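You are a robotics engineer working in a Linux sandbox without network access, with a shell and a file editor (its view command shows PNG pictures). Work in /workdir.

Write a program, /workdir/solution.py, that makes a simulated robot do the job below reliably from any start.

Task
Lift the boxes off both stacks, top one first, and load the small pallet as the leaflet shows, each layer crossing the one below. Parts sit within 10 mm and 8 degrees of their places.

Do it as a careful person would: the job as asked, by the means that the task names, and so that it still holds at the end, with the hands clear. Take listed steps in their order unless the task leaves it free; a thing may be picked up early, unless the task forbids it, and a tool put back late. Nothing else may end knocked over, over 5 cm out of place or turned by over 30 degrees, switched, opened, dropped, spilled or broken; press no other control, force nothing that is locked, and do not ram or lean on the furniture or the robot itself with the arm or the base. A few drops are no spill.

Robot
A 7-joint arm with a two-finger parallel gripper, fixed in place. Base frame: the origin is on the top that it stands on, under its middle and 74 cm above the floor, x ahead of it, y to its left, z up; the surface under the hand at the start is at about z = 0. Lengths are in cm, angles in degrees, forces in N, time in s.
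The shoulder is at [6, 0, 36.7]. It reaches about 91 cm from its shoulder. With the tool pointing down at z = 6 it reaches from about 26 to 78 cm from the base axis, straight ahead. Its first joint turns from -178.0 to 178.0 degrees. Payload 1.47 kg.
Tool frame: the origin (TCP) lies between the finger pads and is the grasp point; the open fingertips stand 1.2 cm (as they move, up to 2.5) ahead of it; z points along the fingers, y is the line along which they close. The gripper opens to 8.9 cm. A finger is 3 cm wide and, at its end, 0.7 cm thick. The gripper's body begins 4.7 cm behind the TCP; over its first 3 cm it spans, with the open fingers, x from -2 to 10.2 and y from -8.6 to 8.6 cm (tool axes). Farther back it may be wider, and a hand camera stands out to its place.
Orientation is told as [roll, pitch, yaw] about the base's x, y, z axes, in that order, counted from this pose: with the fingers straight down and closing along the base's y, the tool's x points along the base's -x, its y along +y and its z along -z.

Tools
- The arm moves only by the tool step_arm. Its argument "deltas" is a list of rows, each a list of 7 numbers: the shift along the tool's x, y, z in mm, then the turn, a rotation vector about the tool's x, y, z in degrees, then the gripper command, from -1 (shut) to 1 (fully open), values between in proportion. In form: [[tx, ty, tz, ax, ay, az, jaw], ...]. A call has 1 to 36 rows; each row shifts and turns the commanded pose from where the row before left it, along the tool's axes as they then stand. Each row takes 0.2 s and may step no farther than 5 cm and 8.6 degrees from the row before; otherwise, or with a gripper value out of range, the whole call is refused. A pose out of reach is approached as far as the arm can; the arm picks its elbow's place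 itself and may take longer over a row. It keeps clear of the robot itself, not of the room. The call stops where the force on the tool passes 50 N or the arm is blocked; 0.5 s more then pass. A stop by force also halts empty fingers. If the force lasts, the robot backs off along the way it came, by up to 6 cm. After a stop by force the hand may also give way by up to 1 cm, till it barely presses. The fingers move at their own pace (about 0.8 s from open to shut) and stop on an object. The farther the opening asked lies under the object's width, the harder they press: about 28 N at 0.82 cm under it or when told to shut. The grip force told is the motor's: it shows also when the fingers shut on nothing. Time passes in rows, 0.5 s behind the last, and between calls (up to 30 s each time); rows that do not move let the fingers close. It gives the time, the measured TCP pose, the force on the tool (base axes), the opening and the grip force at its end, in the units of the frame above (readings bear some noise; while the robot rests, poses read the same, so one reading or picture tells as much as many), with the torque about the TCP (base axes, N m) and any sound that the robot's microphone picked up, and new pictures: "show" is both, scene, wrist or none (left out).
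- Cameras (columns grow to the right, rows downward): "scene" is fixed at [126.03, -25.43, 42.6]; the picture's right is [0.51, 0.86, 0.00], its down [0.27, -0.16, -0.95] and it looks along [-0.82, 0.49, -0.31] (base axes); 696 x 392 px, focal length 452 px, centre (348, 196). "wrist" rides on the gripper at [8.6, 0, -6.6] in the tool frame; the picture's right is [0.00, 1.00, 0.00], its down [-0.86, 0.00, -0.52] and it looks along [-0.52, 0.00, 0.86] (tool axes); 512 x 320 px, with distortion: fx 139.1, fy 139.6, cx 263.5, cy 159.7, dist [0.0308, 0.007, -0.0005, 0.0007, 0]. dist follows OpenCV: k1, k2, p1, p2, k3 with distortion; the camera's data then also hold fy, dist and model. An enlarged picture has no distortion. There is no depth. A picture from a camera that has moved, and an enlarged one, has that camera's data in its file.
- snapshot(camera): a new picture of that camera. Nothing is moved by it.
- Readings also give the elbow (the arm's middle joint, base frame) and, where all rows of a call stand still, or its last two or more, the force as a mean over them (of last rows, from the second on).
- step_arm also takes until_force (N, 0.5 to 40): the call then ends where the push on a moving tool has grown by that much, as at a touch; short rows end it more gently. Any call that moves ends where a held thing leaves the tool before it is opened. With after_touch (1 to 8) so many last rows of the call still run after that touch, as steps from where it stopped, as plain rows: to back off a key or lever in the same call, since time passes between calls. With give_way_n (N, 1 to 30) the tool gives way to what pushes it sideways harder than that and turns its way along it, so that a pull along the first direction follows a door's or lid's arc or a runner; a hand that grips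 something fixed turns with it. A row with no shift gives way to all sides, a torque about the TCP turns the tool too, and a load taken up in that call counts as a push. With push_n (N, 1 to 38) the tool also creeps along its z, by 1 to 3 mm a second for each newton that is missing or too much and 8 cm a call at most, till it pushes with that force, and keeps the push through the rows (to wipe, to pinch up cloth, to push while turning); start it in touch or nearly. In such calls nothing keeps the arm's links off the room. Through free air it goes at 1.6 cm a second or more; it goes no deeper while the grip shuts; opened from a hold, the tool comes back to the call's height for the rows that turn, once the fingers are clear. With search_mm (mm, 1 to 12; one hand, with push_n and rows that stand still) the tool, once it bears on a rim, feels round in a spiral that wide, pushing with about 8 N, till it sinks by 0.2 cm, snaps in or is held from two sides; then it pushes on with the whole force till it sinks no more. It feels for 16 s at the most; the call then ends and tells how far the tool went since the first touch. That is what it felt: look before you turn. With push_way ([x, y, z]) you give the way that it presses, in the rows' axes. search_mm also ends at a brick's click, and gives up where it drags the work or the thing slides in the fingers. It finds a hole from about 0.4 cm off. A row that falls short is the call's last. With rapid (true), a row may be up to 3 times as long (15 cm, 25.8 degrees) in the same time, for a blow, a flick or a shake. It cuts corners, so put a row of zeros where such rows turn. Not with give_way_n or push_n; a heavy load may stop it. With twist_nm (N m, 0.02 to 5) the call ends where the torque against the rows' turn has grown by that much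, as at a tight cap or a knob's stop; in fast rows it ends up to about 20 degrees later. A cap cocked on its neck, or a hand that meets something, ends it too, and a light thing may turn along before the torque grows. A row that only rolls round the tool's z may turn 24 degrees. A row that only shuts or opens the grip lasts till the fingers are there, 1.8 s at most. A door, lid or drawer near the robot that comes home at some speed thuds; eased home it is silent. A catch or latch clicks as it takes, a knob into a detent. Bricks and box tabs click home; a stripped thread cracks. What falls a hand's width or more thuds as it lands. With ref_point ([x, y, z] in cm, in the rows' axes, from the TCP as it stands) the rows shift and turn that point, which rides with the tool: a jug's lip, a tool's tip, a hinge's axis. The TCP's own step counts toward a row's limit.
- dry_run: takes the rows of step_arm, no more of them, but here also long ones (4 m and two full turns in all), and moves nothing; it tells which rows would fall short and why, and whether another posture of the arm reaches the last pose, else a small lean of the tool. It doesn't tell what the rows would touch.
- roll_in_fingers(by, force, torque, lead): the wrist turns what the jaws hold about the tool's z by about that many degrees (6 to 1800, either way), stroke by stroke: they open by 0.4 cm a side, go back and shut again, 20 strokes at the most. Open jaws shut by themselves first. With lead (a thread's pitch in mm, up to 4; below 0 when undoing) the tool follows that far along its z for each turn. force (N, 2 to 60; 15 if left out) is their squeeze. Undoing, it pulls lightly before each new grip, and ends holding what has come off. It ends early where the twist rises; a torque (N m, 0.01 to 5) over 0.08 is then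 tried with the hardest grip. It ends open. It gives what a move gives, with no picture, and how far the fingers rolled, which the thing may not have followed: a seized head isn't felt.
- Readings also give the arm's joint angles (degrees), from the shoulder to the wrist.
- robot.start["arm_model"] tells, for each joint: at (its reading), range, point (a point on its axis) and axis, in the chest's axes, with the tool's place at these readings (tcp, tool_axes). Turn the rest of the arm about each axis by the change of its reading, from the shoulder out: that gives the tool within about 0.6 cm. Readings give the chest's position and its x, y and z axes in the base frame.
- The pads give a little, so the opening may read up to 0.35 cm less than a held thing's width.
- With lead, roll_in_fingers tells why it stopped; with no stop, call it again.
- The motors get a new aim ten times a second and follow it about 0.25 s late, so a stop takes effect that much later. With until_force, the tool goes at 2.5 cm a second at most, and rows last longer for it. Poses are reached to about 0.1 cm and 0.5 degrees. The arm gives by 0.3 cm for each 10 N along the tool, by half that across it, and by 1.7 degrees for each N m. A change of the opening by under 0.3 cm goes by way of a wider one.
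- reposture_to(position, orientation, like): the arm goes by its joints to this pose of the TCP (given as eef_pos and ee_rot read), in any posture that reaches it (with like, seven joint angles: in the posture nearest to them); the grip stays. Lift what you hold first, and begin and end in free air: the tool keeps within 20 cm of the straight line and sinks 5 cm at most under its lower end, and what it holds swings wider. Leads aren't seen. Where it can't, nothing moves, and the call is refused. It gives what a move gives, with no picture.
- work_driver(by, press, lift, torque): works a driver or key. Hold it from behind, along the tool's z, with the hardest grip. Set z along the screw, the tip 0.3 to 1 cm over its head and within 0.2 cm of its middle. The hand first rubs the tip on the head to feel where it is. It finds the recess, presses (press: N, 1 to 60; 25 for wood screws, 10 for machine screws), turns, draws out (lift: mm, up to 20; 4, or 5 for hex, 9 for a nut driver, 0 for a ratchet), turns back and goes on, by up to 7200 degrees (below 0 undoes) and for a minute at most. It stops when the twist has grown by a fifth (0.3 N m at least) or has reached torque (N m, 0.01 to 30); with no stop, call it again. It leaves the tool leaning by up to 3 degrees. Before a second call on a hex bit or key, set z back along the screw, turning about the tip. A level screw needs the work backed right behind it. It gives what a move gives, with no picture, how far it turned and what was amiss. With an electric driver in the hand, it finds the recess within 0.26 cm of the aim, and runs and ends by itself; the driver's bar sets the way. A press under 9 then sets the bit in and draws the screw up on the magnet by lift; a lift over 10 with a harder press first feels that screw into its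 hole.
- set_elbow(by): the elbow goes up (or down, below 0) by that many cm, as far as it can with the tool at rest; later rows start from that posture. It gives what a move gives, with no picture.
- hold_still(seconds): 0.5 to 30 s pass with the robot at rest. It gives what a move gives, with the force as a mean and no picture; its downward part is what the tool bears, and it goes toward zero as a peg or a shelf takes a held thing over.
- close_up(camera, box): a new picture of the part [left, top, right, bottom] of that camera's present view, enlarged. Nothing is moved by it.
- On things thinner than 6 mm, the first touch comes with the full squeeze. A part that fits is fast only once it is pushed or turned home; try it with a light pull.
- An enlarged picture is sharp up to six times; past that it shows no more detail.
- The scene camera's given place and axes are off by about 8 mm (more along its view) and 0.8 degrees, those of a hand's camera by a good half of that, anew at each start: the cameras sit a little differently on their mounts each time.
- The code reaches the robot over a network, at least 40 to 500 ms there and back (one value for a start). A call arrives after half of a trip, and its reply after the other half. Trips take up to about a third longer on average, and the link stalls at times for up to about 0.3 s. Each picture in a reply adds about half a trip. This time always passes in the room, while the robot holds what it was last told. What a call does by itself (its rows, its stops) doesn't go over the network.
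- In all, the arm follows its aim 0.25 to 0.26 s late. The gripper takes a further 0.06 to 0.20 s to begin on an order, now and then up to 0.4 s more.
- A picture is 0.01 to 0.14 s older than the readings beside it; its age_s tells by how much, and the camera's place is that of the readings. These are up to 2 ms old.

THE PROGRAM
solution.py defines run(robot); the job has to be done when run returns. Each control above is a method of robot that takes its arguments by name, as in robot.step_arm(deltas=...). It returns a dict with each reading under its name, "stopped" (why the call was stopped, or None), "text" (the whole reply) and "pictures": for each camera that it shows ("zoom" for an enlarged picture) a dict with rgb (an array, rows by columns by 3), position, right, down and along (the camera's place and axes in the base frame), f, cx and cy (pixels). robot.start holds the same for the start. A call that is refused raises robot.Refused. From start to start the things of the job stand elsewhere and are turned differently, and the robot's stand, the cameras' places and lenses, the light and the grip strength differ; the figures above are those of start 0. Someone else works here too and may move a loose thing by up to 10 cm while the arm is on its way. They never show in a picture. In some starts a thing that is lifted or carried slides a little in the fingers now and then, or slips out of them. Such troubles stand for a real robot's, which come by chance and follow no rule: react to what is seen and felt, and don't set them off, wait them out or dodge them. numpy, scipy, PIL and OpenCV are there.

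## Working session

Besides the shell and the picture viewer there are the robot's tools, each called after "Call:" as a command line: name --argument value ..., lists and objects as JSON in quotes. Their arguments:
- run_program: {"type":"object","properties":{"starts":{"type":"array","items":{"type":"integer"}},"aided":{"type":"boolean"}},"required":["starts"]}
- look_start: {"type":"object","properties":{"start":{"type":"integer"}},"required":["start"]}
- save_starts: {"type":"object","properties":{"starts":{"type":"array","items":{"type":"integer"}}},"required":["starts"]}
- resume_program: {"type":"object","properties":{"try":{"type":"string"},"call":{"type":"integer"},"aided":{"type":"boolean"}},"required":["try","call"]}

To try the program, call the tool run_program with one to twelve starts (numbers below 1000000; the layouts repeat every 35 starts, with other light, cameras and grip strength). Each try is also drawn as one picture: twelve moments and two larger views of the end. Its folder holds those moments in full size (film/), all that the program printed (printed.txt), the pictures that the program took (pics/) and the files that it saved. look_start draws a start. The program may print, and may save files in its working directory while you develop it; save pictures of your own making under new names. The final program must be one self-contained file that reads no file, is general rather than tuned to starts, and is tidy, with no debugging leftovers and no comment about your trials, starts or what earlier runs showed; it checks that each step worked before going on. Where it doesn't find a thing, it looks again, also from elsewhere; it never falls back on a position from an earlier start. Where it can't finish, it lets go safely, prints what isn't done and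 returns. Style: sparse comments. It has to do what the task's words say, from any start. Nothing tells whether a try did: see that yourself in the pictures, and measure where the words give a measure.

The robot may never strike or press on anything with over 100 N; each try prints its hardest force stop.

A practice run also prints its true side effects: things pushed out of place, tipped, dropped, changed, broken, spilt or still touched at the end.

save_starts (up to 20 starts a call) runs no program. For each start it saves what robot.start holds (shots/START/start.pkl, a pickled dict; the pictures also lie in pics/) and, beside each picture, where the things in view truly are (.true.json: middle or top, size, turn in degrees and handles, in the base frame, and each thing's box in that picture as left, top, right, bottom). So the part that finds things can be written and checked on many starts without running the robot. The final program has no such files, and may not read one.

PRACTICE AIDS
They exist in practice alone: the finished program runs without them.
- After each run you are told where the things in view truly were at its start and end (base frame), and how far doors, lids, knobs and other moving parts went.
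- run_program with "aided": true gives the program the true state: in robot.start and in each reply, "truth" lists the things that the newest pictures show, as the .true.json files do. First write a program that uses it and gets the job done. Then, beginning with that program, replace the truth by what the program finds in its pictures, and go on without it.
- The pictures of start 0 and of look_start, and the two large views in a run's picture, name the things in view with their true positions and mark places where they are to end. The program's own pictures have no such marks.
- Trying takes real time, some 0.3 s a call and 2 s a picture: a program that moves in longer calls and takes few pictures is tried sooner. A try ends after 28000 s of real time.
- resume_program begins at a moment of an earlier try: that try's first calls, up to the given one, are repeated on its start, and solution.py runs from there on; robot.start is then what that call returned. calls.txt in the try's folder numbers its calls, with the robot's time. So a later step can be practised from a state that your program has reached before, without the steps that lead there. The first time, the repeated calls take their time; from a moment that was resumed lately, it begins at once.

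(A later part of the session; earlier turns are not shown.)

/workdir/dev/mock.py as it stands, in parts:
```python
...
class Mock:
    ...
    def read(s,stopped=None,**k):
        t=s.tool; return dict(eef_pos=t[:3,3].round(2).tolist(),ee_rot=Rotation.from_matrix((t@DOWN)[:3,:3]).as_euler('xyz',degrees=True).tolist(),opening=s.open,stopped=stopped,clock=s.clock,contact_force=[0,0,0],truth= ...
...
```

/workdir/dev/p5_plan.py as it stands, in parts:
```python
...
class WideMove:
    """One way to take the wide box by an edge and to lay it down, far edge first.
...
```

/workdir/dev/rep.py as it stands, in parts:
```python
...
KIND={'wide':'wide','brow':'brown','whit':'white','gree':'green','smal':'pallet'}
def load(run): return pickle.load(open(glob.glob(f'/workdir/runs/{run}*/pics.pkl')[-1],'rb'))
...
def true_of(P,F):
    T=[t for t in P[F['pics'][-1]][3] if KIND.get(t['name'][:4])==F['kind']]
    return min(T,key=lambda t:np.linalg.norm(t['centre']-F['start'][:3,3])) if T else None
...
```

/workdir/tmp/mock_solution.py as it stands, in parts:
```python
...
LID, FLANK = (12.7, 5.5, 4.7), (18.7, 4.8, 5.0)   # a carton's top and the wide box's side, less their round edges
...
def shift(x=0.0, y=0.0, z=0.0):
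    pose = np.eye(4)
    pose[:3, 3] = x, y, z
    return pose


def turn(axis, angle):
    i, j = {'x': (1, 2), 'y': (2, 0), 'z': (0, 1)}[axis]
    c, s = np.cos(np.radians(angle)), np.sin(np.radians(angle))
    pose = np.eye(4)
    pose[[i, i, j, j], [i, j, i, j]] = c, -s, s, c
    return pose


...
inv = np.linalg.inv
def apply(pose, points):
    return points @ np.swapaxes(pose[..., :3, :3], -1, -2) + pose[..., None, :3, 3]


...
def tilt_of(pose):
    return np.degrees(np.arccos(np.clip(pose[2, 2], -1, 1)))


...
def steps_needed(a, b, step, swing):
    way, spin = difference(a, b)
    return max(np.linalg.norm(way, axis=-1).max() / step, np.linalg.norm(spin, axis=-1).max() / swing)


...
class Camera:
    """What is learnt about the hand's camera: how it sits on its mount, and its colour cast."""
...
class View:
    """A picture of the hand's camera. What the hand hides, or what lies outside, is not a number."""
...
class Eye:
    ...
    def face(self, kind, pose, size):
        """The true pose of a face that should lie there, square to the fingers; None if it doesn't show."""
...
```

View /workdir/tmp/s.png

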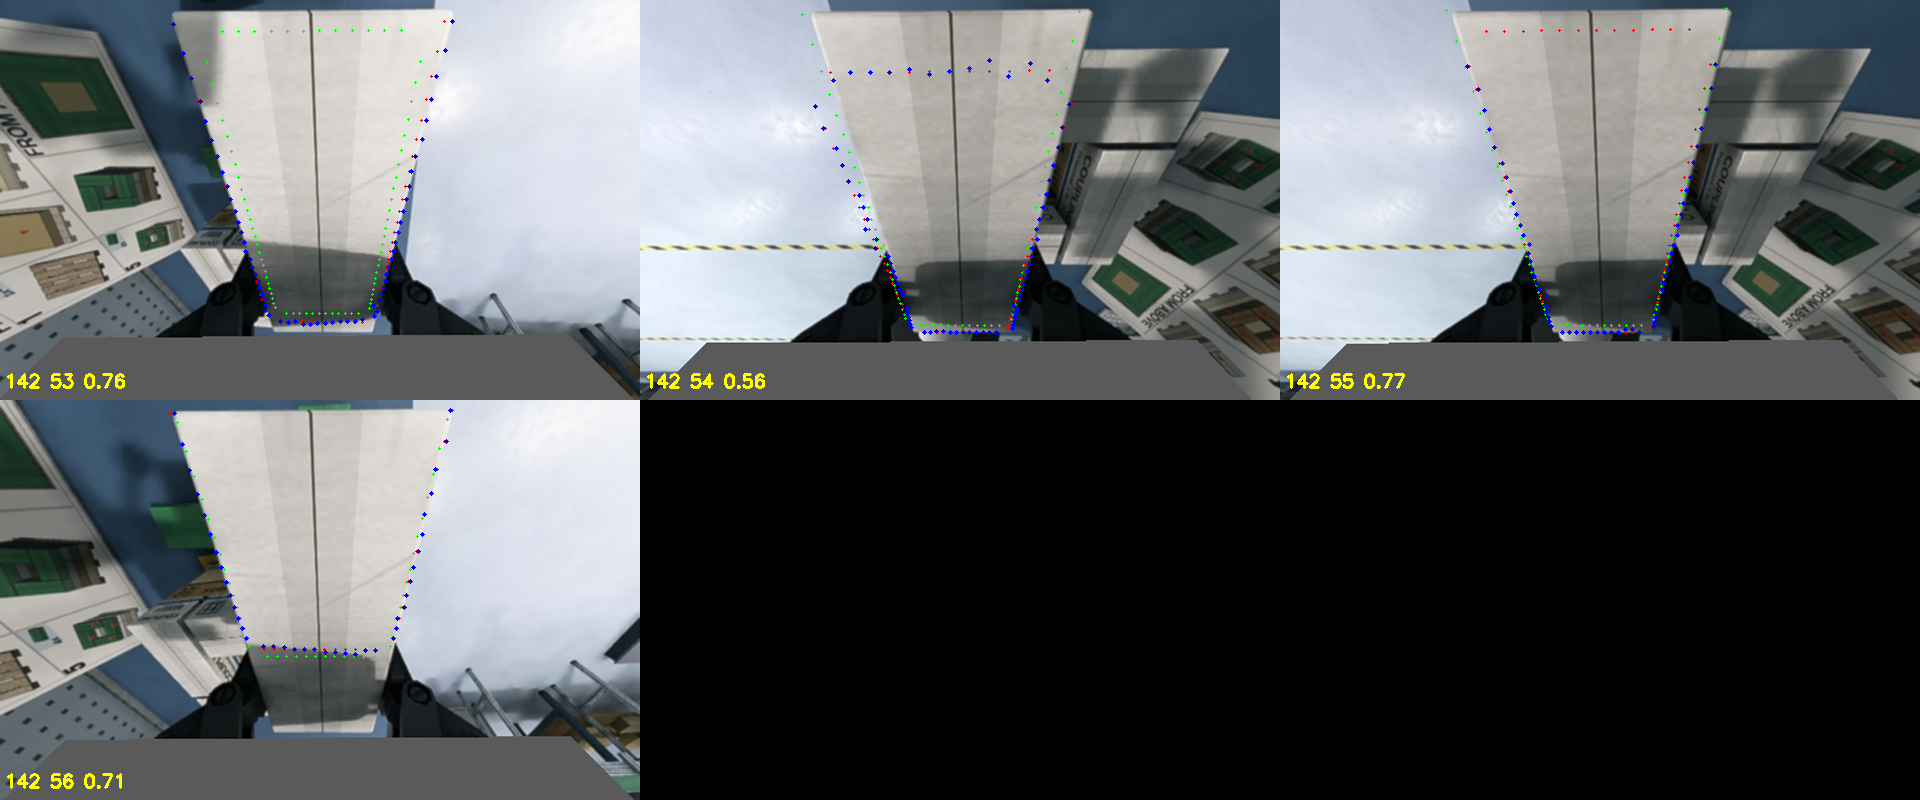

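```bash
cd /workdir; for r in runs/01[5-9]* runs/02*; do [ -f $r/log.txt ] && grep -B40 "held thing left" $r/log.txt | grep -E " carry_carton | stop: .*held thing" | awk -v r=$(basename $r) '/carry_carton/{l=$0} /held thing/{print r; print "   " substr(l,1,110); sub(/stopped in.*pose is/,""); print "   " substr($0,1,120)}'; done; awk '$1>=78 && $1<=180' runs/021*148/log.txt | grep -v "face<" | cut -c1-170 | head -30; cat tmp/mock_all.txt
```

```text
021_start140
   371 carry_carton green [82.66 10.66  2.4 ] o0 R-14 p-15 -> [58.84 15.06] q [ -1  51   8  65   8  48 -85]
   386       stop:  [82.56, 10.41, 25.89] goal [82.56 10.38 25.84] F [-0.4, -0.7, -1.1] o 0.0 
021_start150
   163 carry_carton brown [65.42 25.82 12.  ] o-1.8 R0 p-0 -> [35.58  5.36] q [22 44  0 72  0 64 55]
   176       stop:  [49.81, 14.37, 21.3] goal [36.85  6.64 21.16] F [0.2, 0.1, -0.4] o 0.02 
021_start151
   296 carry_carton white [ 29.94 -10.55   7.2 ] o-1.8 R0 p15 -> [ 40.91 -35.18] q [-16 -21   1 156 -11  57 -33]
   309       stop:   [28.94, -10.96, 25.71] goal [ 28.99 -11.1   25.89] F [-1.1, -0.2, -0.4] o 0.01 
021_start151
   546 carry_carton green [25.82 -2.13  2.4 ] o3 R0 p15 -> [ 40.87 -21.32] q [  6 -28   0 152  -6  70 -18]
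   558       stop:   [29.12, -0.58, 15.97] goal [29.01 -0.58 30.69] F [1.1, -0.7, 0.7] o 0.0 
91 recover 
96     confirm<check wide pic [15, 16] sup 0.99 moved [-0.16 -0.86  0.  ] [ 0.  0. -1.] | err 0.20 [ 0.04  0.19 -0.  ] yaw -0.1 tilt 0/0
96 push 
108 recover 
115     confirm<check wide pic [17, 18] sup 0.99 moved [0.36 0.08 0.  ] [0. 0. 1.] | err 0.10 [ 0.03  0.1  -0.  ] yaw -0.1 tilt 0/0
115 push 
115 !! TROUBLE the arm has no way to get at a box | raise Trouble('the arm has no way to get at a box') [37.88, 3.92, 35.08] o 8.83 F [-0.4, 1.0, 0.0] 
115 let_go 
119 recover 
122     confirm<check wide pic [19, 20] sup 1.00 moved [-0.   -0.02  0.  ] [ 0.  0. -0.] | err 0.11 [ 0.04  0.11 -0.  ] yaw -0.2 tilt 0/0
122 push 
122 !! TROUBLE the arm has no way to get at a box | raise Trouble('the arm has no way to get at a box') [37.62, 4.18, 35.06] o 8.83 F [-0.4, 0.3, 0.4] 
122 let_go 
126 recover 
129     confirm<check wide pic [21, 22] sup 0.99 moved [-0.  0.  0.] [0. 0. 0.] | err 0.11 [ 0.04  0.1  -0.  ] yaw -0.1 tilt 0/0
129 push 
129 !! TROUBLE the arm has no way to get at a box | raise Trouble('the arm has no way to get at a box') [37.62, 4.17, 35.06] o 8.83 F [-0.5, 0.0, -0.1] 
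129 let_go 
133 recover 
136     confirm<check wide pic [23, 24] sup 1.00 moved [ 0.02 -0.01  0.  ] [0. 0. 0.] | err 0.13 [ 0.03  0.12 -0.  ] yaw -0.1 tilt 0/0
136 push 
136 !! TROUBLE the arm has no way to get at a box | raise Trouble('the arm has no way to get at a box') [37.62, 4.15, 35.06] o 8.83 F [-0.4, -0.3, -0.9] 
136 let_go 
140 recover 
143     confirm<check wide pic [25, 26] sup 0.98 moved [ 0.02 -0.04  0.  ] [ 0.  0. -0.] | err 0.17 [ 0.05  0.16 -0.  ] yaw -0.1 tilt 0/0
143 push 
154 recover 
160     confirm<check wide pic [27, 28] sup 1.00 moved [-0.13  0.03  0.  ] [0. 0. 0.] | err 0.14 [ 0.02  0.14 -0.  ] yaw 0.2 tilt 0/0
160 push 
160 !! TROUBLE the arm has no way to get at a box | raise Trouble('the arm has no way to get at a box') [37.65, 4.22, 35.09] o 8.83 F [0.5, -0.5, 0.1] 
0 119s worst 0.40 troubles 0 push 1 []
1 127s worst 0.45 troubles 0 push 0 []
2 198s worst 0.35 troubles 0 push 0 []
3 194s worst 0.24 troubles 0 push 1 []
4 109s worst 0.20 troubles 0 push 1 []
5 109s worst 0.21 troubles 0 push 0 []
6 97s worst 0.33 troubles 0 push 0 []
7 102s worst 0.56 troubles 0 push 4 []
8 167s worst 0.21 troubles 0 push 1 []
9 164s worst 0.24 troubles 0 push 0 []
11 172s worst 0.43 troubles 0 push 0 []
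10 179s worst 0.26 troubles 0 push 0 []
13 80s worst 0.21 troubles 0 push 0 []
12 88s worst 0.24 troubles 0 push 1 []
14 99s worst 0.26 troubles 0 push 0 []
15 122s worst 0.35 troubles 0 push 1 []
16 113s worst 0.37 troubles 0 push 0 []
17 116s worst 0.33 troubles 0 push 0 []
18 102s worst 0.46 troubles 1 push 1 []
19 90s worst 0.24 troubles 0 push 2 []
20 84s worst 0.27 troubles 0 push 0 []
21 85s worst 0.22 troubles 0 push 0 []
22 80s worst 0.43 troubles 0 push 0 []
23 77s worst 0.41 troubles 0 push 0 []
24 76s worst 0.34 troubles 0 push 0 []
25 74s worst 0.20 troubles 0 push 0 []
26 72s worst 0.24 troubles 0 push 0 []
27 75s worst 0.42 troubles 0 push 0 []
28 84s worst 0.43 troubles 0 push 1 ['HIT swing 371s']
29 77s worst 0.42 troubles 0 push 0 []
30 82s worst 0.38 troubles 0 push 1 []
31 80s worst 0.32 troubles 0 push 0 []
32 78s worst 0.41 troubles 0 push 1 []
33 80s worst 0.19 troubles 0 push 1 []
Stopped: the arm has no way to get at a box. Not done: loading the white, green boxes.
34 64s worst 40.26 troubles 1 push 0 []
```

```bash
cd /workdir; awk '$1>=160 && $1<=260' runs/021*150/log.txt | grep -v "scan<" | cut -c1-190 | head -70
```

```text
161     confirm<carry_carton brown pic [29] sup 0.83 moved [ 0.19 -0.02  0.  ] [0. 0. 0.] | err 0.26 [-0.21  0.15  0.  ] yaw 0.3 tilt 0/0
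161     confirm<carry_carton brown pic [29] sup 0.60 moved [1.56 0.03 0.  ] [ 0.  0. -0.] | err 4.18 [ 2.92 -2.99  0.  ] yaw -0.2 tilt 0/0
161     confirm<carry_carton brown pic [29] sup 0.63 moved [1.38 0.   0.  ] [ 0.  0. -0.] | err 1.37 [ 0.94 -0.99  0.  ] yaw 0.2 tilt 0/0
161     confirm<carry_carton brown pic [29] sup 0.50 moved [1.03 0.01 0.  ] [0. 0. 0.] | err 4.29 [-3.08  2.99  0.  ] yaw 0.6 tilt 0/0
161     confirm<carry_carton brown pic [29] sup 0.49 moved [-1.56  0.01  0.  ] [0. 0. 0.] | err 4.70 [-3.37  3.28  0.  ] yaw 0.6 tilt 0/0
163 carry_carton brown [65.42 25.82 12.  ] o-1.8 R0 p-0 -> [35.58  5.36] q [22 44  0 72  0 64 55]
164     confirm<carry_carton brown pic [30] sup 0.88 moved [0.29 0.03 0.  ] [ 0.  0. -0.] | err 0.16 [-0.15  0.05  0.  ] yaw -0.1 tilt 0/0
176       stop: stopped in row 10: the held thing left the tool; the commanded pose is [49.81, 14.37, 21.3] goal [36.85  6.64 21.16] F [0.2, 0.1, -0.4] o 0.02 
176 !! TROUBLE a move ended short (stopped in row 10: the held thing left the tool; the commanded pose is now the measured one) | arm.go(raised(goal, height) @ hold) [49.81, 14.37, 21.3] o 0
176 let_go 
180 recover 
183     confirm<check brown pic [32, 33] sup 0.12 moved [0.03 1.15 0.  ] [0. 0. 7.] | err 11.35 [4.   5.31 9.2 ] yaw 15.1 tilt 0/90
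183     confirm<check brown pic [32, 33] sup 0.09 moved [0.9  0.91 0.  ] [0. 0. 9.] | err 12.52 [8.18 2.26 9.2 ] yaw 23.9 tilt 0/90
183     confirm<check brown pic [32, 33] sup 0.16 moved [0.81 1.03 0.  ] [0. 0. 8.] | err 11.26 [5.51 3.43 9.2 ] yaw 23.5 tilt 0/90
183     confirm<check brown pic [32, 33] sup 0.14 moved [1.19 1.14 0.  ] [ 0.  0. -2.] | err 11.05 [-0.27  6.11  9.2 ] yaw 12.9 tilt 0/90
183     confirm<check brown pic [32, 33] sup 0.14 moved [-0.34  0.98  0.  ] [ 0.  0. -7.] | err 11.60 [-1.52  6.9   9.2 ] yaw 8.0 tilt 0/90
183     confirm<check brown pic [32, 33] sup 0.13 moved [-0.33 -0.    1.4 ] [ 0. 13.  0.] | err 12.55 [ 4.29  5.17 10.6 ] yaw 15.1 tilt 13/90
183     confirm<check brown pic [32, 33] sup 0.24 moved [-0.    1.65  0.69] [-21.  -0.  -0.] | err 11.10 [3.28 3.83 9.89] yaw 15.1 tilt 21/90
189     confirm<check brown pic [34, 35] sup 0.14 moved [-0.27  1.1   0.  ] [0. 0. 7.] | err 11.39 [4.28 5.18 9.2 ] yaw 14.7 tilt 0/90
189     confirm<check brown pic [34, 35] sup 0.09 moved [0.87 0.92 0.  ] [0. 0. 8.] | err 12.68 [8.47 2.08 9.2 ] yaw 22.5 tilt 0/90
189     confirm<check brown pic [34, 35] sup 0.17 moved [0.65 1.15 0.  ] [0. 0. 7.] | err 11.35 [5.88 3.11 9.2 ] yaw 21.3 tilt 0/90
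189     confirm<check brown pic [34, 35] sup 0.17 moved [1.   1.21 0.  ] [ 0.  0. -5.] | err 10.91 [0.15 5.87 9.2 ] yaw 9.8 tilt 0/90
189     confirm<check brown pic [34, 35] sup 0.13 moved [-0.36  0.97  0.  ] [ 0.  0. -7.] | err 11.51 [-1.21  6.81  9.2 ] yaw 7.8 tilt 0/90
189     confirm<check brown pic [34, 35] sup 0.13 moved [-0.17 -0.    0.39] [0. 5. 0.] | err 11.73 [4.43 5.11 9.59] yaw 14.7 tilt 5/90
189     confirm<check brown pic [34, 35] sup 0.24 moved [-0.    1.77  0.14] [-20.  -0.  -0.] | err 10.60 [3.49 3.6  9.34] yaw 14.7 tilt 20/90
189 find 
216     confirm<check brown pic [36, 37] sup 0.43 moved [-1.85  1.9   0.  ] [0. 0. 9.] | err 2.06 [ 1.39  0.24 -1.5 ] yaw -3.6 tilt 0/0
216     confirm<check brown pic [36, 37] sup 0.04 moved [1.3  1.15 0.  ] [0. 0. 4.] | err 4.95 [ 1.12 -4.59 -1.5 ] yaw -0.0 tilt 0/0
216     confirm<check brown pic [36, 37] sup 0.20 moved [1.27 1.33 0.  ] [0. 0. 4.] | err 2.30 [ 0.4 -1.7 -1.5] yaw 0.8 tilt 0/0
216     confirm<check brown pic [36, 37] sup 0.40 moved [-1.29  1.49  0.  ] [0. 0. 7.] | err 2.27 [-0.39  1.65 -1.5 ] yaw 3.2 tilt 0/0
216     confirm<check brown pic [36, 37] sup 0.19 moved [-1.29  1.19  0.  ] [ 0.  0. -2.] | err 4.94 [-0.63  4.66 -1.5 ] yaw -5.7 tilt 0/0
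216     confirm<check brown pic [36, 37] sup 0.49 moved [0.35 0.   0.59] [-0. -7.  0.] | err 1.72 [ 1.33  0.59 -0.91] yaw -3.6 tilt 7/0
216     confirm<check brown pic [36, 37] sup 0.79 moved [-0.    1.62  0.96] [ 5. -0. -0.] | err 0.57 [-0.2  -0.05 -0.54] yaw -3.6 tilt 5/0
216 inspect 
223     confirm<inspect brown pic [38, 39] sup 0.94 moved [-0.15 -0.03  0.  ] [0. 0. 0.] | err 0.09 [ 0.09 -0.03  0.  ] yaw 0.3 tilt 0/0
223     confirm<inspect brown pic [38, 39] sup 0.89 moved [-0.27 -0.03  0.  ] [0. 0. 0.] | err 0.01 [-0.   -0.01  0.  ] yaw 0.3 tilt 0/0
225 carry_carton brown [ 21.43 -17.91  12.  ] o-1.8 R0 p-15 -> [35.58  5.36] q [-55 -16  -2 152   5  59  16]
226     confirm<carry_carton brown pic [40] sup 0.94 moved [0.03 0.07 0.  ] [0. 0. 0.] | err 0.06 [ 0.06 -0.    0.  ] yaw -0.1 tilt 0/0
236     face<feel_carton brown pic [41] sup 0.96 moved [-0.24 -0.   -2.72] [-0.  4. -0.] | err 0.21 [-0.01 -0.07  0.19] yaw -0.2 tilt 4/4
250     confirm<carry_carton brown pic [43] sup 0.96 moved [0.2 0.2 0. ] [0. 0. 0.] | err 0.22 [-0.02 -0.22  0.  ] yaw 0.2 tilt 0/0
254 carry_carton brown [ 21.1  -17.95  11.46] o-1.8 R0 p-15 -> [49.46  0.18] q [ -50  -14   -4  150    1   59 -154]
255     confirm<carry_carton brown pic [44] sup 0.02 moved [-1.07  0.3   0.  ] [ 0. -0.  2.] | err 24.15 [-19.09 -14.76   0.99] yaw -32.9 tilt 5/0
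255     confirm<carry_carton brown pic [44] sup 0.01 moved [ 1.05 -1.21  0.  ] [ 0. -0. -2.] | err 25.69 [-16.88 -19.35   0.86] yaw -34.6 tilt 5/0
255     confirm<carry_carton brown pic [44] sup 0.01 moved [ 1.21 -0.    0.  ] [0. 0. 0.] | err 24.98 [-18.72 -16.51   0.99] yaw -32.9 tilt 5/0
255     confirm<carry_carton brown pic [44] sup 0.02 moved [-0.02  0.26  0.  ] [-0.  0.  2.] | err 23.27 [-19.97 -11.9    1.02] yaw -31.3 tilt 5/0
255     confirm<carry_carton brown pic [44] sup 0.01 moved [ 1.25 -1.22 -0.  ] [-0. -0. -6.] | err 20.81 [-19.42  -7.42   0.89] yaw -39.4 tilt 5/0
255 !! TROUBLE the carton is not where it was | raise Trouble('the carton is not where it was') [22.83, -22.32, 20.97] o 7.99 F [1.0, 0.4, -0.4] 
255 let_go 
259 recover 
```

```bash
cd /workdir; for r in runs/019* runs/02*; do echo "$(basename $r) $(grep -m1 'wide plan' $r/log.txt | cut -c5-110) $(awk '/ carry_wide/{c=1} c&&/ recover/{d=1} d&&/confirm<check wide/{print; exit}' $r/log.txt | sed 's/.*sup/sup/' | cut -c1-60) push $(grep -c ' push' $r/log.txt) $(grep VERDICT $r/log.txt | grep -o ' w [0-9./]*' | head -1)"; done; grep -E "face<|wide plan" runs/021*148/log.txt | cut -c1-170; cat > tmp/t.py <<'E'
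exec(open('/workdir/dev/rep.py').read().split("if __name__")[0])
P,FF=pickle.load(open(glob.glob('/workdir/runs/021*148/pics.pkl')[-1],'rb'))
for n in (1,12,13,14,15,17,19,27):
    print(n,[(t['name'][:8],t['centre'],t['yaw'],t['tilt']) for t in P[n][3] if t['name'][:4] in('wide','smal')],P[n][1][:3,3],P[n][2])
E
python3 tmp/t.py; tail -1 runs/021*148/log.txt
```

```text
019_start141   wide plan depth 1.6 tilt 24 skew 0 heading 90 [-114.   44.  -32.  101.   61.  131.  110.] sup 0.97 moved [0.36 0.24 0.  ] [ 0.  0. -0.] | err 0.21 [-0 push 0 
019_start145   wide plan depth 1.7 tilt 24 skew 0 heading 90 [-73.  47. -20.  89.  37. 136. -77.] sup 0.81 moved [0.24 0.03 0.  ] [0. 0. 0.] | err 0.06 [-0.04 push 0 
020_start140   wide plan depth 2.6 tilt 24 skew 0 heading 90 [-29.  31.   6. 115.  36. 117. -68.] sup 0.93 moved [-0.01  0.16  0.  ] [ 0.  0. -0.] | err 0.03  push 0  w 0.14/0
020_start142   wide plan depth 2.6 tilt 24 skew 20 heading -90 [ 24.  54.  -4.  76. -85.  91.  41.] sup 0.96 moved [-0.08 -0.26  0.  ] [0. 0. 0.] | err 0.06 [ 0 push 0  w 0.32/0
020_start143   wide plan depth 1.7 tilt 24 skew 0 heading 90 [-114.   52.  -28.   84.   46.  140.  -76.] sup 0.80 moved [ 0.33 -0.12  0.  ] [0. 0. 0.] | err 0.14 [ 0 push 0  w 0.41/0
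020_start144   wide plan depth 1.6 tilt 24 skew 0 heading 90 [-75.  55. -18.  75.  45. 141. 111.] sup 0.92 moved [0.21 0.07 0.  ] [ 0.  0. -0.] | err 0.03 [-0 push 0  w 0.36/0
020_start151   wide plan depth 2.6 tilt 24 skew 38 heading -90 [-84.  22.  -6. 130.  28. 116. 101.] sup 0.92 moved [-0.31 -0.5   0.  ] [ 0.  0. -0.] | err 0.10  push 2  w 0.22/0
020_start162   wide plan depth 1.6 tilt 24 skew 0 heading 90 [-11.  42.   6.  96.  35. 124. 116.] sup 0.93 moved [ 0.26 -0.13  0.  ] [0. 0. 0.] | err 0.15 [ 0 push 0  w 0.51/0
020_start168   wide plan depth 2.6 tilt 33 skew 0 heading 90 [-68.  35.  -5. 108.  35. 123. -72.] sup 0.92 moved [ 0.36 -0.04  0.  ] [ 0.  0. -1.] | err 0.12  push 0  w 0.51/1
020_start169   wide plan depth 2.6 tilt 24 skew 20 heading 90 [-26.  12.  -5. 146.  44. 107. -76.] sup 0.94 moved [-0.13 -0.05  0.  ] [ 0.  0. -0.] | err 0.01  push 0  w 0.14/0
021_start140   wide plan depth 2.6 tilt 24 skew 0 heading 90 [-29.  31.   6. 115.  36. 117. -68.] sup 0.93 moved [-0.07 -0.03  0.  ] [ 0.  0. -0.] | err 0.12  push 0  w 0.10/0
021_start142   wide plan depth 2.6 tilt 24 skew 20 heading -90 [ 25.  55.  -5.  76. -84.  90.  40.] sup 0.97 moved [-0.12  0.07  0.  ] [ 0.  0. -0.] | err 0.11  push 0  w 0.14/0
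021_start146   wide plan depth 2.6 tilt 24 skew 20 heading 90 [-26.  15. -30. 144.  45. 112. 100.] sup 0.97 moved [-0.19 -0.02  0.  ] [ 0.  0. -0.] | err 0.13  push 0  w 0.00/0
021_start147   wide plan depth 1.6 tilt 24 skew 0 heading 90 [-78.  32. -34. 120.  40. 126. -74.] sup 0.89 moved [-0.    0.04  0.  ] [0. 0. 0.] | err 0.86 [ 0 push 0  w 35.48/6
021_start148   wide plan depth 2.6 tilt 24 skew 0 heading 90 [-28.  63.  -2.  56.   2. 151.  90.] sup 0.99 moved [-0.16 -0.86  0.  ] [ 0.  0. -1.] | err 0.20  push 8  w 0.89/0
021_start149   wide plan depth 1.6 tilt 24 skew 0 heading 90 [-68.  43. -32. 102.  60. 131. 110.] sup 0.93 moved [0.19 0.01 0.  ] [ 0.  0. -1.] | err 0.12 [-0 push 0  w 0.28/0
021_start150   wide plan depth 2.6 tilt 24 skew 0 heading 90 [-83.  68.  36.  58.  10. 143. -48.] sup 0.95 moved [0.17 0.16 0.  ] [ 0.  0. -1.] | err 0.24 [ 0 push 0  w 0.36/0
021_start151   wide plan depth 2.6 tilt 24 skew 38 heading -90 [-84.  22.  -6. 130.  28. 116. 101.] sup 0.95 moved [-0.02  0.04  0.  ] [ 0.  0. -0.] | err 0.05  push 0  w 0.22/0
021_start152   wide plan depth 2.6 tilt 24 skew -20 heading 90 [-95.  68.  30.  56.  15. 144. -50.] sup 0.99 moved [0.33 0.08 0.  ] [0. 0. 0.] | err 0.15 [ 0.1  push 0  w 0.50/0
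021_start153   wide plan depth 2.6 tilt 24 skew 0 heading 90 [-65.  79.  61.  60.  -2. 144. -33.] sup 0.99 moved [-0.21  0.03  0.  ] [ 0.  0. -0.] | err 0.07  push 0  w 0.14/0
61    wide plan depth 2.6 tilt 24 skew 0 heading 90 [-28.  63.  -2.  56.   2. 151.  90.]
63     face<carry_wide wide pic [12] sup 0.87 moved [ 0.16 -0.   -0.41] [0. 1. 0.] | err 0.10 [ 0.1  -0.02  0.  ] yaw -0.1 tilt 0/0
63     face<carry_wide wide pic [12] sup 0.87 moved [0.16 0.   1.4 ] [-0.  1.  0.] | err 0.11 [ 0.11 -0.03  0.  ] yaw 0.0 tilt 0/0
71     face<feel_wide wide pic [13] sup 0.88 moved [ 0.87 -0.   -0.65] [-0. -1.  0.] | err 0.73 [-0.47 -0.56 -0.01] yaw 1.0 tilt 0/0
71     face<feel_wide wide pic [13] sup 0.89 moved [0.83 0.   1.14] [-0. -1.  0.] | err 0.70 [-0.46 -0.52 -0.01] yaw 1.0 tilt 0/0
71     face<feel_wide wide pic [13] sup 0.87 moved [ 0.88 -0.   -0.64] [-0. -1.  0.] | err 0.74 [-0.47 -0.57 -0.01] yaw 1.0 tilt 0/0
71     face<feel_wide wide pic [13] sup 0.63 moved [ 1.14 -0.   -0.68] [-0. -1.  0.] | err 2.01 [ 0.88  1.81 -0.01] yaw 1.1 tilt 0/0
71     face<feel_wide wide pic [13] sup 0.84 moved [-1.97 -0.   -0.61] [-0. -0.  0.] | err 0.85 [-0.51 -0.68 -0.01] yaw 0.7 tilt 0/0
71     face<feel_wide wide pic [13] sup 0.65 moved [ 1.84 -0.   -0.7 ] [-0. -1.  0.] | err 4.29 [ 2.03  3.78 -0.01] yaw 1.2 tilt 0/0
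71     face<feel_wide wide pic [13] sup 0.79 moved [ 0.47 -0.   -0.6 ] [-0. -0.  0.] | err 6.27 [-3.25 -5.36 -0.01] yaw 0.6 tilt 0/0
75     face<feel_wide wide pic [14] sup 0.72 moved [-1.07  0.   -0.02] [-0.  1. -0.] | err 0.47 [ 0.24  0.4  -0.08] yaw 0.0 tilt 24/24
75     face<feel_wide wide pic [14] sup 0.47 moved [-2.02  0.   -0.44] [ -0. -15.   0.] | err 2.18 [-1.71  1.01 -0.89] yaw 17.1 tilt 24/24
75     face<feel_wide wide pic [14] sup 0.70 moved [-1.22  0.   -0.05] [-0.  1.  0.] | err 0.61 [ 0.31  0.51 -0.09] yaw 0.2 tilt 24/24
75     face<feel_wide wide pic [14] sup 0.72 moved [ 0.89  0.   -0.19] [-0. -0.  0.] | err 1.38 [ 0.76  1.14 -0.15] yaw 1.4 tilt 24/24
75     face<feel_wide wide pic [14] sup 0.80 moved [-3.57  0.    0.03] [-0.  2.  0.] | err 0.11 [-0.    0.09 -0.06] yaw -0.9 tilt 24/24
75     face<feel_wide wide pic [14] sup 0.56 moved [-0.37  0.   -0.01] [0. 0. 0.] | err 5.66 [ 3.93  4.08 -0.09] yaw 0.9 tilt 24/24
75     face<feel_wide wide pic [14] sup 0.79 moved [-0.49 -0.   -0.18] [0. 1. 0.] | err 6.10 [-4.49 -4.13 -0.13] yaw -0.2 tilt 24/24
1 [('wide fla', [25.7, -10.4, 16.9], 59.0, 0), ('small pa', [42.4, 9.9, 1.6], 45.0, 0)] [44.56  3.81 33.54] 8.87
12 [('wide fla', [25.7, -10.4, 16.9], 59.0, 0), ('small pa', [42.4, 9.9, 1.6], 45.0, 0)] [ 38.94 -18.    16.83] 8.87
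13 [('wide fla', [25.7, -10.4, 25.1], 59.0, 0), ('small pa', [42.4, 9.9, 1.6], 45.0, 0)] [ 34.15 -15.14  25.09] 4.92
14 [('wide fla', [41.9, 11.7, 21.3], 44.0, 24), ('small pa', [42.4, 9.9, 1.6], 45.0, 0)] [48.26  5.51 25.22] 4.92
15 [('wide fla', [43.1, 10.4, 5.6], 44.0, 0), ('small pa', [42.5, 9.8, 1.6], 45.0, 0)] [40.16 15.62 35.9 ] 8.83
17 [('wide fla', [42.8, 10.7, 5.6], 45.0, 0), ('small pa', [42.5, 9.8, 1.6], 45.0, 0)] [35.13 13.47 35.09] 8.83
19 [('wide fla', [42.8, 10.7, 5.6], 45.0, 0), ('small pa', [42.5, 9.8, 1.6], 45.0, 0)] [34.8  13.64 35.07] 8.83
27 [('wide fla', [42.9, 10.6, 5.6], 45.0, 0), ('small pa', [42.5, 9.8, 1.6], 45.0, 0)] [34.84 13.67 35.09] 8.83
180 END cpu 29 pics 33 ['wide', 'brown', 'white', 'green'] mount [0.34 0.35 0.22] [ 0.23 -0.01 -0.  ] cast [ 0.1  -0.06] [('leaflet', array([24.03, 43.92, 13.3 ]), array([42. , 30.5,  0.4])), ('wall', array([-0.86, 53.08,  0.  ]), array([240.,  10., 130.])), ('table', array([29.64, 20.65,  6.65]), array([149. ,  79. , 213.3]))]
```

View /workdir/runs/021_start148/film.png

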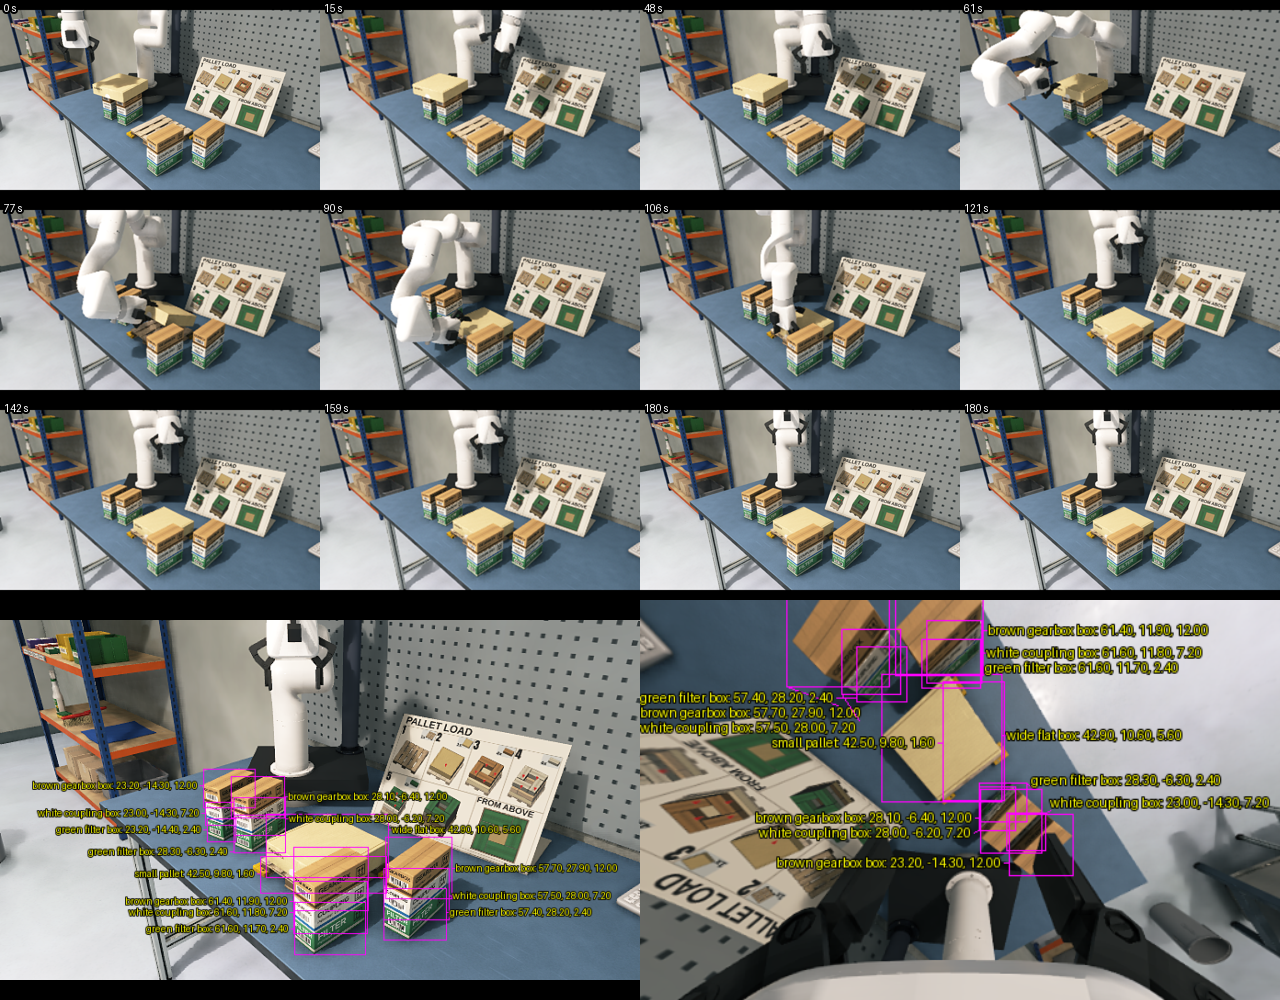

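```bash
cd /workdir; cat dev/t_hand5.py; ls runs | tr '\n' ' '
```

```text
exec(open('/workdir/dev/rep.py').read().split("if __name__")[0])
rows=[]; eye=Eye.__new__(Eye)
for path in sorted(sum((glob.glob(f'/workdir/runs/{a}*/pics.pkl') for a in sys.argv[1:]),[])):
    P,FF=pickle.load(open(path,'rb')); done=set()
    for F in FF:
        n=F['pics'][0]
        if not F['who'].startswith('face') or n in done: continue
        done.add(n); t=true_of(P,F); v=views_of(P,F); pose=F['start']; size=F['size']
        if t is None: continue
        def err(p):
            if p is None: return 9,9
            if F['kind']=='wide': p=p@inv(WideMove.FACE); return np.linalg.norm(p[:3,3]-t['centre']),abs(wrap(yaw_of(p)-t['yaw'],90))
            return np.linalg.norm(p[:3,3]-t['centre']),abs(tilt_of(p)-t['tilt'])
        eye.look=lambda:v[0]
        rows.append((int(path[-12:-9]),n,F['kind']=='wide',*err(pose),*err(eye.face(F['kind'],pose,size))))
R=np.array(rows); print(len(R))
for r in R[(R[:,5]>0.45)|(R[:,6]>3)]: print('%d %d %d | %.2f %.0f | %.2f %.0f'%tuple(r))
print(np.percentile(R[:,3:],(50,95),axis=0))
002_start1 004_start1 005_start0 005_start1 006_start0 007_start1 008_start0 010_start3 011_start134 011_start2 011_start44 011_start45 011_start48 011_start49 011_start52 011_start54 011_start61 011_start63 011_start68 012_start0 013_start1 014_start29 015_start22 016_start101 016_start102 016_start103 016_start105 016_start106 016_start107 016_start108 016_start109 017_start141 017_start145 018_start141 018_start145 018_start150 018_start156 019_start141 019_start145 020_start140 020_start142 020_start143 020_start144 020_start151 020_start162 020_start168 020_start169 021_start140 021_start142 021_start146 021_start147 021_start148 021_start149 021_start150 021_start151 021_start152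 021_start153 
```

```bash
cd /workdir; cat > dev/t_slide.py <<'E'
# true motion of held things in the tool frame between the picture before the grip and each in-hand picture
exec(open('/workdir/dev/rep.py').read().split("if __name__")[0])
import re
for path in sorted(sum((glob.glob(f'/workdir/runs/{a}*/pics.pkl') for a in sys.argv[1:]),[])):
    P,FF=pickle.load(open(path,'rb')); prev=None; out=[]
    for n,(p,tool,op,T,clock) in enumerate(P):
        if not 4<op<7.5: prev=None; continue
        t=min([t for t in T if t['name'][:4] in KIND],key=lambda t:np.linalg.norm(t['centre']-tool[:3,3])-8*(t['name'][:4]=='wide' and op<5.2),default=None)
        loc=apply(inv(tool),np.array([t['centre']]))[0]
        Fs=[F for F in FF if F['pics']==[n] and F['who'].startswith('face')]
        if prev is None:
            if Fs:
                s=Fs[0]['start']; s=s@inv(WideMove.FACE) if t['name'][:4]=='wide' else s
                prev=apply(inv(tool),s[None,:3,3])[0]
            else: prev=loc
        d=loc-prev
        if np.linalg.norm(d)>0.45: out.append('  pic %d %s d_tool %s d_world %s tilt %s tooltilt %.0f o %.2f'%(n,t['name'][:5],d.round(1),(tool[:3,:3]@d).round(1),t['tilt'],180-tilt_of(tool),op))
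        prev=loc
    print(path[14:-9],len(P)); print('\n'.join(out)) if out else 0
E
python3 dev/t_slide.py 016 017 018 019 020 021 2>&1 | tail -70
```

```text
017_start141 13
017_start145 109
  pic 10 wide  d_tool [ 0.5  0.  -0.4] d_world [ 0.3 -0.6 -0. ] tilt 0 tooltilt 90 o 4.93
  pic 11 wide  d_tool [-0.2  0.1  0.5] d_world [-0.4  0.1 -0.3] tilt 25 tooltilt 66 o 4.93
  pic 70 white d_tool [ 0.4  0.  -0.2] d_world [ 0.4 -0.2  0.1] tilt 0 tooltilt 15 o 5.61
018_start141 8
018_start145 8
018_start150 8
018_start156 8
019_start141 76
  pic 41 white d_tool [0.2 0.  1.3] d_world [-0.  -0.2 -1.3] tilt 0 tooltilt 0 o 5.60
019_start145 76
  pic 27 brown d_tool [ 0.4 -0.   0.3] d_world [ 0.3 -0.1 -0.4] tilt 0 tooltilt 15 o 5.59
  pic 49 white d_tool [0.1 0.  2.4] d_world [-0.  -0.1 -2.4] tilt 0 tooltilt 0 o 5.61
020_start140 118
020_start142 157
  pic 23 brown d_tool [ 0.1 -0.1 -0.5] d_world [ 0.  -0.1  0.5] tilt 7 tooltilt 8 o 5.62
  pic 41 white d_tool [-0.1 -0.1 -0.6] d_world [-0.   0.1  0.6] tilt 8 tooltilt 8 o 5.59
  pic 53 white d_tool [ 0.3 -0.1 -0.7] d_world [-0.1  0.1  0.7] tilt 7 tooltilt 17 o 5.58
  pic 59 green d_tool [-0.   0.1 -0.7] d_world [0.  0.2 0.7] tilt 7 tooltilt 17 o 5.62
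020_start143 76
020_start144 90
020_start151 48
020_start162 76
  pic 59 green d_tool [-0.5  0.   0.2] d_world [ 0.   0.5 -0.1] tilt 10 tooltilt 27 o 6.11
020_start168 84
  pic 53 white d_tool [-0.3 -0.1 -0.5] d_world [0.  0.3 0.5] tilt 7 tooltilt 8 o 5.58
  pic 61 white d_tool [ 0.3 -0.1 -0.4] d_world [0.  0.1 0.5] tilt 7 tooltilt 31 o 5.60
  pic 79 green d_tool [ 0.4 -0.  -0.5] d_world [0.1 0.1 0.6] tilt 7 tooltilt 31 o 5.63
020_start169 88
021_start140 83
021_start142 75
  pic 23 brown d_tool [ 0.1 -0.  -0.6] d_world [-0.  -0.1  0.6] tilt 7 tooltilt 8 o 5.61
  pic 41 white d_tool [ 0.1 -0.  -0.7] d_world [-0.1 -0.1  0.7] tilt 7 tooltilt 8 o 5.58
  pic 53 white d_tool [ 0.2 -0.  -0.8] d_world [-0.2  0.1  0.8] tilt 7 tooltilt 8 o 5.59
021_start146 80
021_start147 39
021_start148 33
  pic 13 wide  d_tool [0.2 0.  0.5] d_world [-0.6  0.1  0. ] tilt 0 tooltilt 90 o 4.92
021_start149 76
021_start150 58
  pic 41 brown d_tool [ 0.9 -0.   2.8] d_world [ 0.1 -0.2 -2.9] tilt 4 tooltilt 15 o 5.62
021_start151 95
  pic 77 green d_tool [-0.1  0.  -0.6] d_world [0.  0.1 0.6] tilt 8 tooltilt 17 o 5.60
021_start152 76
  pic 53 white d_tool [-0.6 -0.  -0.5] d_world [-0.   0.4  0.7] tilt 8 tooltilt 17 o 5.60
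021_start153 84
  pic 45 white d_tool [-0.5  0.   0.2] d_world [-0.4  0.3 -0.1] tilt 0 tooltilt 15 o 5.57
  pic 75 green d_tool [0.2 0.  2.3] d_world [ 0.1  0.1 -2.3] tilt 0 tooltilt 0 o 5.60
```

```bash
cd /workdir; cat dev/ed.py; cat > dev/mkset.py <<'E'
# collects flat in-hand pictures and confirm groups with their truth
exec(open('/workdir/dev/rep.py').read().split("if __name__")[0])
H=[];C=[]
for path in sorted(sum((glob.glob(f'/workdir/runs/{a}*/pics.pkl') for a in sys.argv[1:]),[])):
    P,FF=pickle.load(open(path,'rb')); name=path[14:-9]; F0=FF[-1]
    for n,(p,tool,op,T,clock) in enumerate(P):
        if not 5.2<op<7.5: continue
        t=min([t for t in T if t['name'][:4] in('brow','whit','gree')],key=lambda t:np.linalg.norm(t['centre']-tool[:3,3]))
        if t['tilt']<=1: H.append((name,n,KIND[t['name'][:4]],shift(*t['centre'])@turn('z',t['yaw']),F0['mount'],F0['cast'],(p,tool,op)))
    seen=set()
    for F in FF:
        if F['who'].startswith('confirm') and (tuple(F['pics']),F['kind']) not in seen or F['who']=='confirm<inspect' and F['sup']>0.85:
            seen.add((tuple(F['pics']),F['kind'])); t=true_of(P,F)
            if t is not None: C.append((name,F,t,[P[n][:3] for n in F['pics']]))
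pickle.dump(H,open('/workdir/tmp/H.pkl','wb')); pickle.dump(C,open('/workdir/tmp/C.pkl','wb')); print(len(H),len(C))
E
python3 dev/mkset.py 019 020 021; ls -la tmp/H.pkl tmp/C.pkl
cat > dev/t_face.py <<'E'
exec(open('/workdir/dev/rep.py').read().split("if __name__")[0])
H=pickle.load(open('/workdir/tmp/H.pkl','rb')); eye=Eye.__new__(Eye); rng=np.random.default_rng(0)
part=int(sys.argv[1]); cases={'same':(0,0,0),'same1':(0,0,1),'down':(0,1,0),'along':(1,0,1)}; R={c:[] for c in cases}
for name,n,kind,true,mount,cast,(p,tool,op) in H[part::int(sys.argv[2])]:
    cam=Camera(); cam.mount,cam.cast=mount,cast; v=View(p,cam,tool,op); eye.look=lambda:v
    for c,(ax,dz,first) in cases.items():
        off=rng.normal(0,0.12,3)*(1,0,1)+(ax*rng.choice([-1,1])*rng.uniform(1,5.5),0,dz*rng.uniform(0.8,2.6))
        exp=true@shift(*off)
        try: got=eye.face(kind,exp,LID,first)
        except TypeError: got=eye.face(kind,exp,LID)
        used=exp if got is None or steps_needed(got,exp,0.35,2.5)<1 else got
        e=(inv(true)@used)[:3,3]; R[c].append((abs(e[0]),abs(e[2]),tilt_of(used)))
        if len(sys.argv)>3 and c in sys.argv[3] and (abs(e[0])>0.6 or abs(e[2])>0.8 or tilt_of(used)>5): print(c,name,n,kind,off,e,tilt_of(used).round(),got is None,apply(inv(tool),true[None,:3,3])[0])
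for c,r in R.items():
    r=np.array(r); print(c,len(r),'x>0.5: %d x>1: %d z>0.8: %d tilt>5: %d'%((r[:,0]>.5).sum(),(r[:,0]>1).sum(),(r[:,1]>.8).sum(),(r[:,2]>5).sum()),np.percentile(r,(50,90),axis=0).ravel())
E
export OMP_NUM_THREADS=1; time (python3 dev/t_face.py 0 2 & python3 dev/t_face.py 1 2; wait)
```

```text
def sub(f,a,b):
    s=open('/workdir/dev/'+f).read(); assert s.count(a)==1,(f,a,s.count(a)); open('/workdir/dev/'+f,'w').write(s.replace(a,b))
def between(f,a,b,new):
    s=open('/workdir/dev/'+f).read(); i=s.index(a); j=s.index(b,i) if b else len(s); open('/workdir/dev/'+f,'w').write(s[:i]+new+s[j:])
325 870
-rw-r--r-- 1 agent agent 485788082 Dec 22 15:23 tmp/C.pkl
-rw-r--r-- 1 agent agent 159987557 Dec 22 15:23 tmp/H.pkl
same 163 x>0.5: 0 x>1: 0 z>0.8: 0 tilt>5: 0 [0.07 0.08 0.   0.21 0.2  0.03]
same1 163 x>0.5: 1 x>1: 1 z>0.8: 0 tilt>5: 0 [0.09 0.09 0.   0.18 0.2  0.  ]
down 163 x>0.5: 3 x>1: 2 z>0.8: 7 tilt>5: 4 [0.11 0.15 0.6  0.26 0.36 1.95]
along 163 x>0.5: 71 x>1: 61 z>0.8: 1 tilt>5: 9 [0.24 0.13 0.38 4.77 0.24 2.01]
same 162 x>0.5: 0 x>1: 0 z>0.8: 0 tilt>5: 0 [0.07 0.08 0.   0.21 0.2  0.  ]
same1 162 x>0.5: 0 x>1: 0 z>0.8: 0 tilt>5: 0 [0.09 0.08 0.   0.18 0.19 0.  ]
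down 162 x>0.5: 3 x>1: 0 z>0.8: 9 tilt>5: 4 [0.12 0.15 0.66 0.24 0.35 2.17]
along 162 x>0.5: 61 x>1: 57 z>0.8: 0 tilt>5: 5 [0.18 0.11 0.4  4.13 0.22 1.81]
real	1m49.095s
user	3m33.917s
sys	0m1.801s
```

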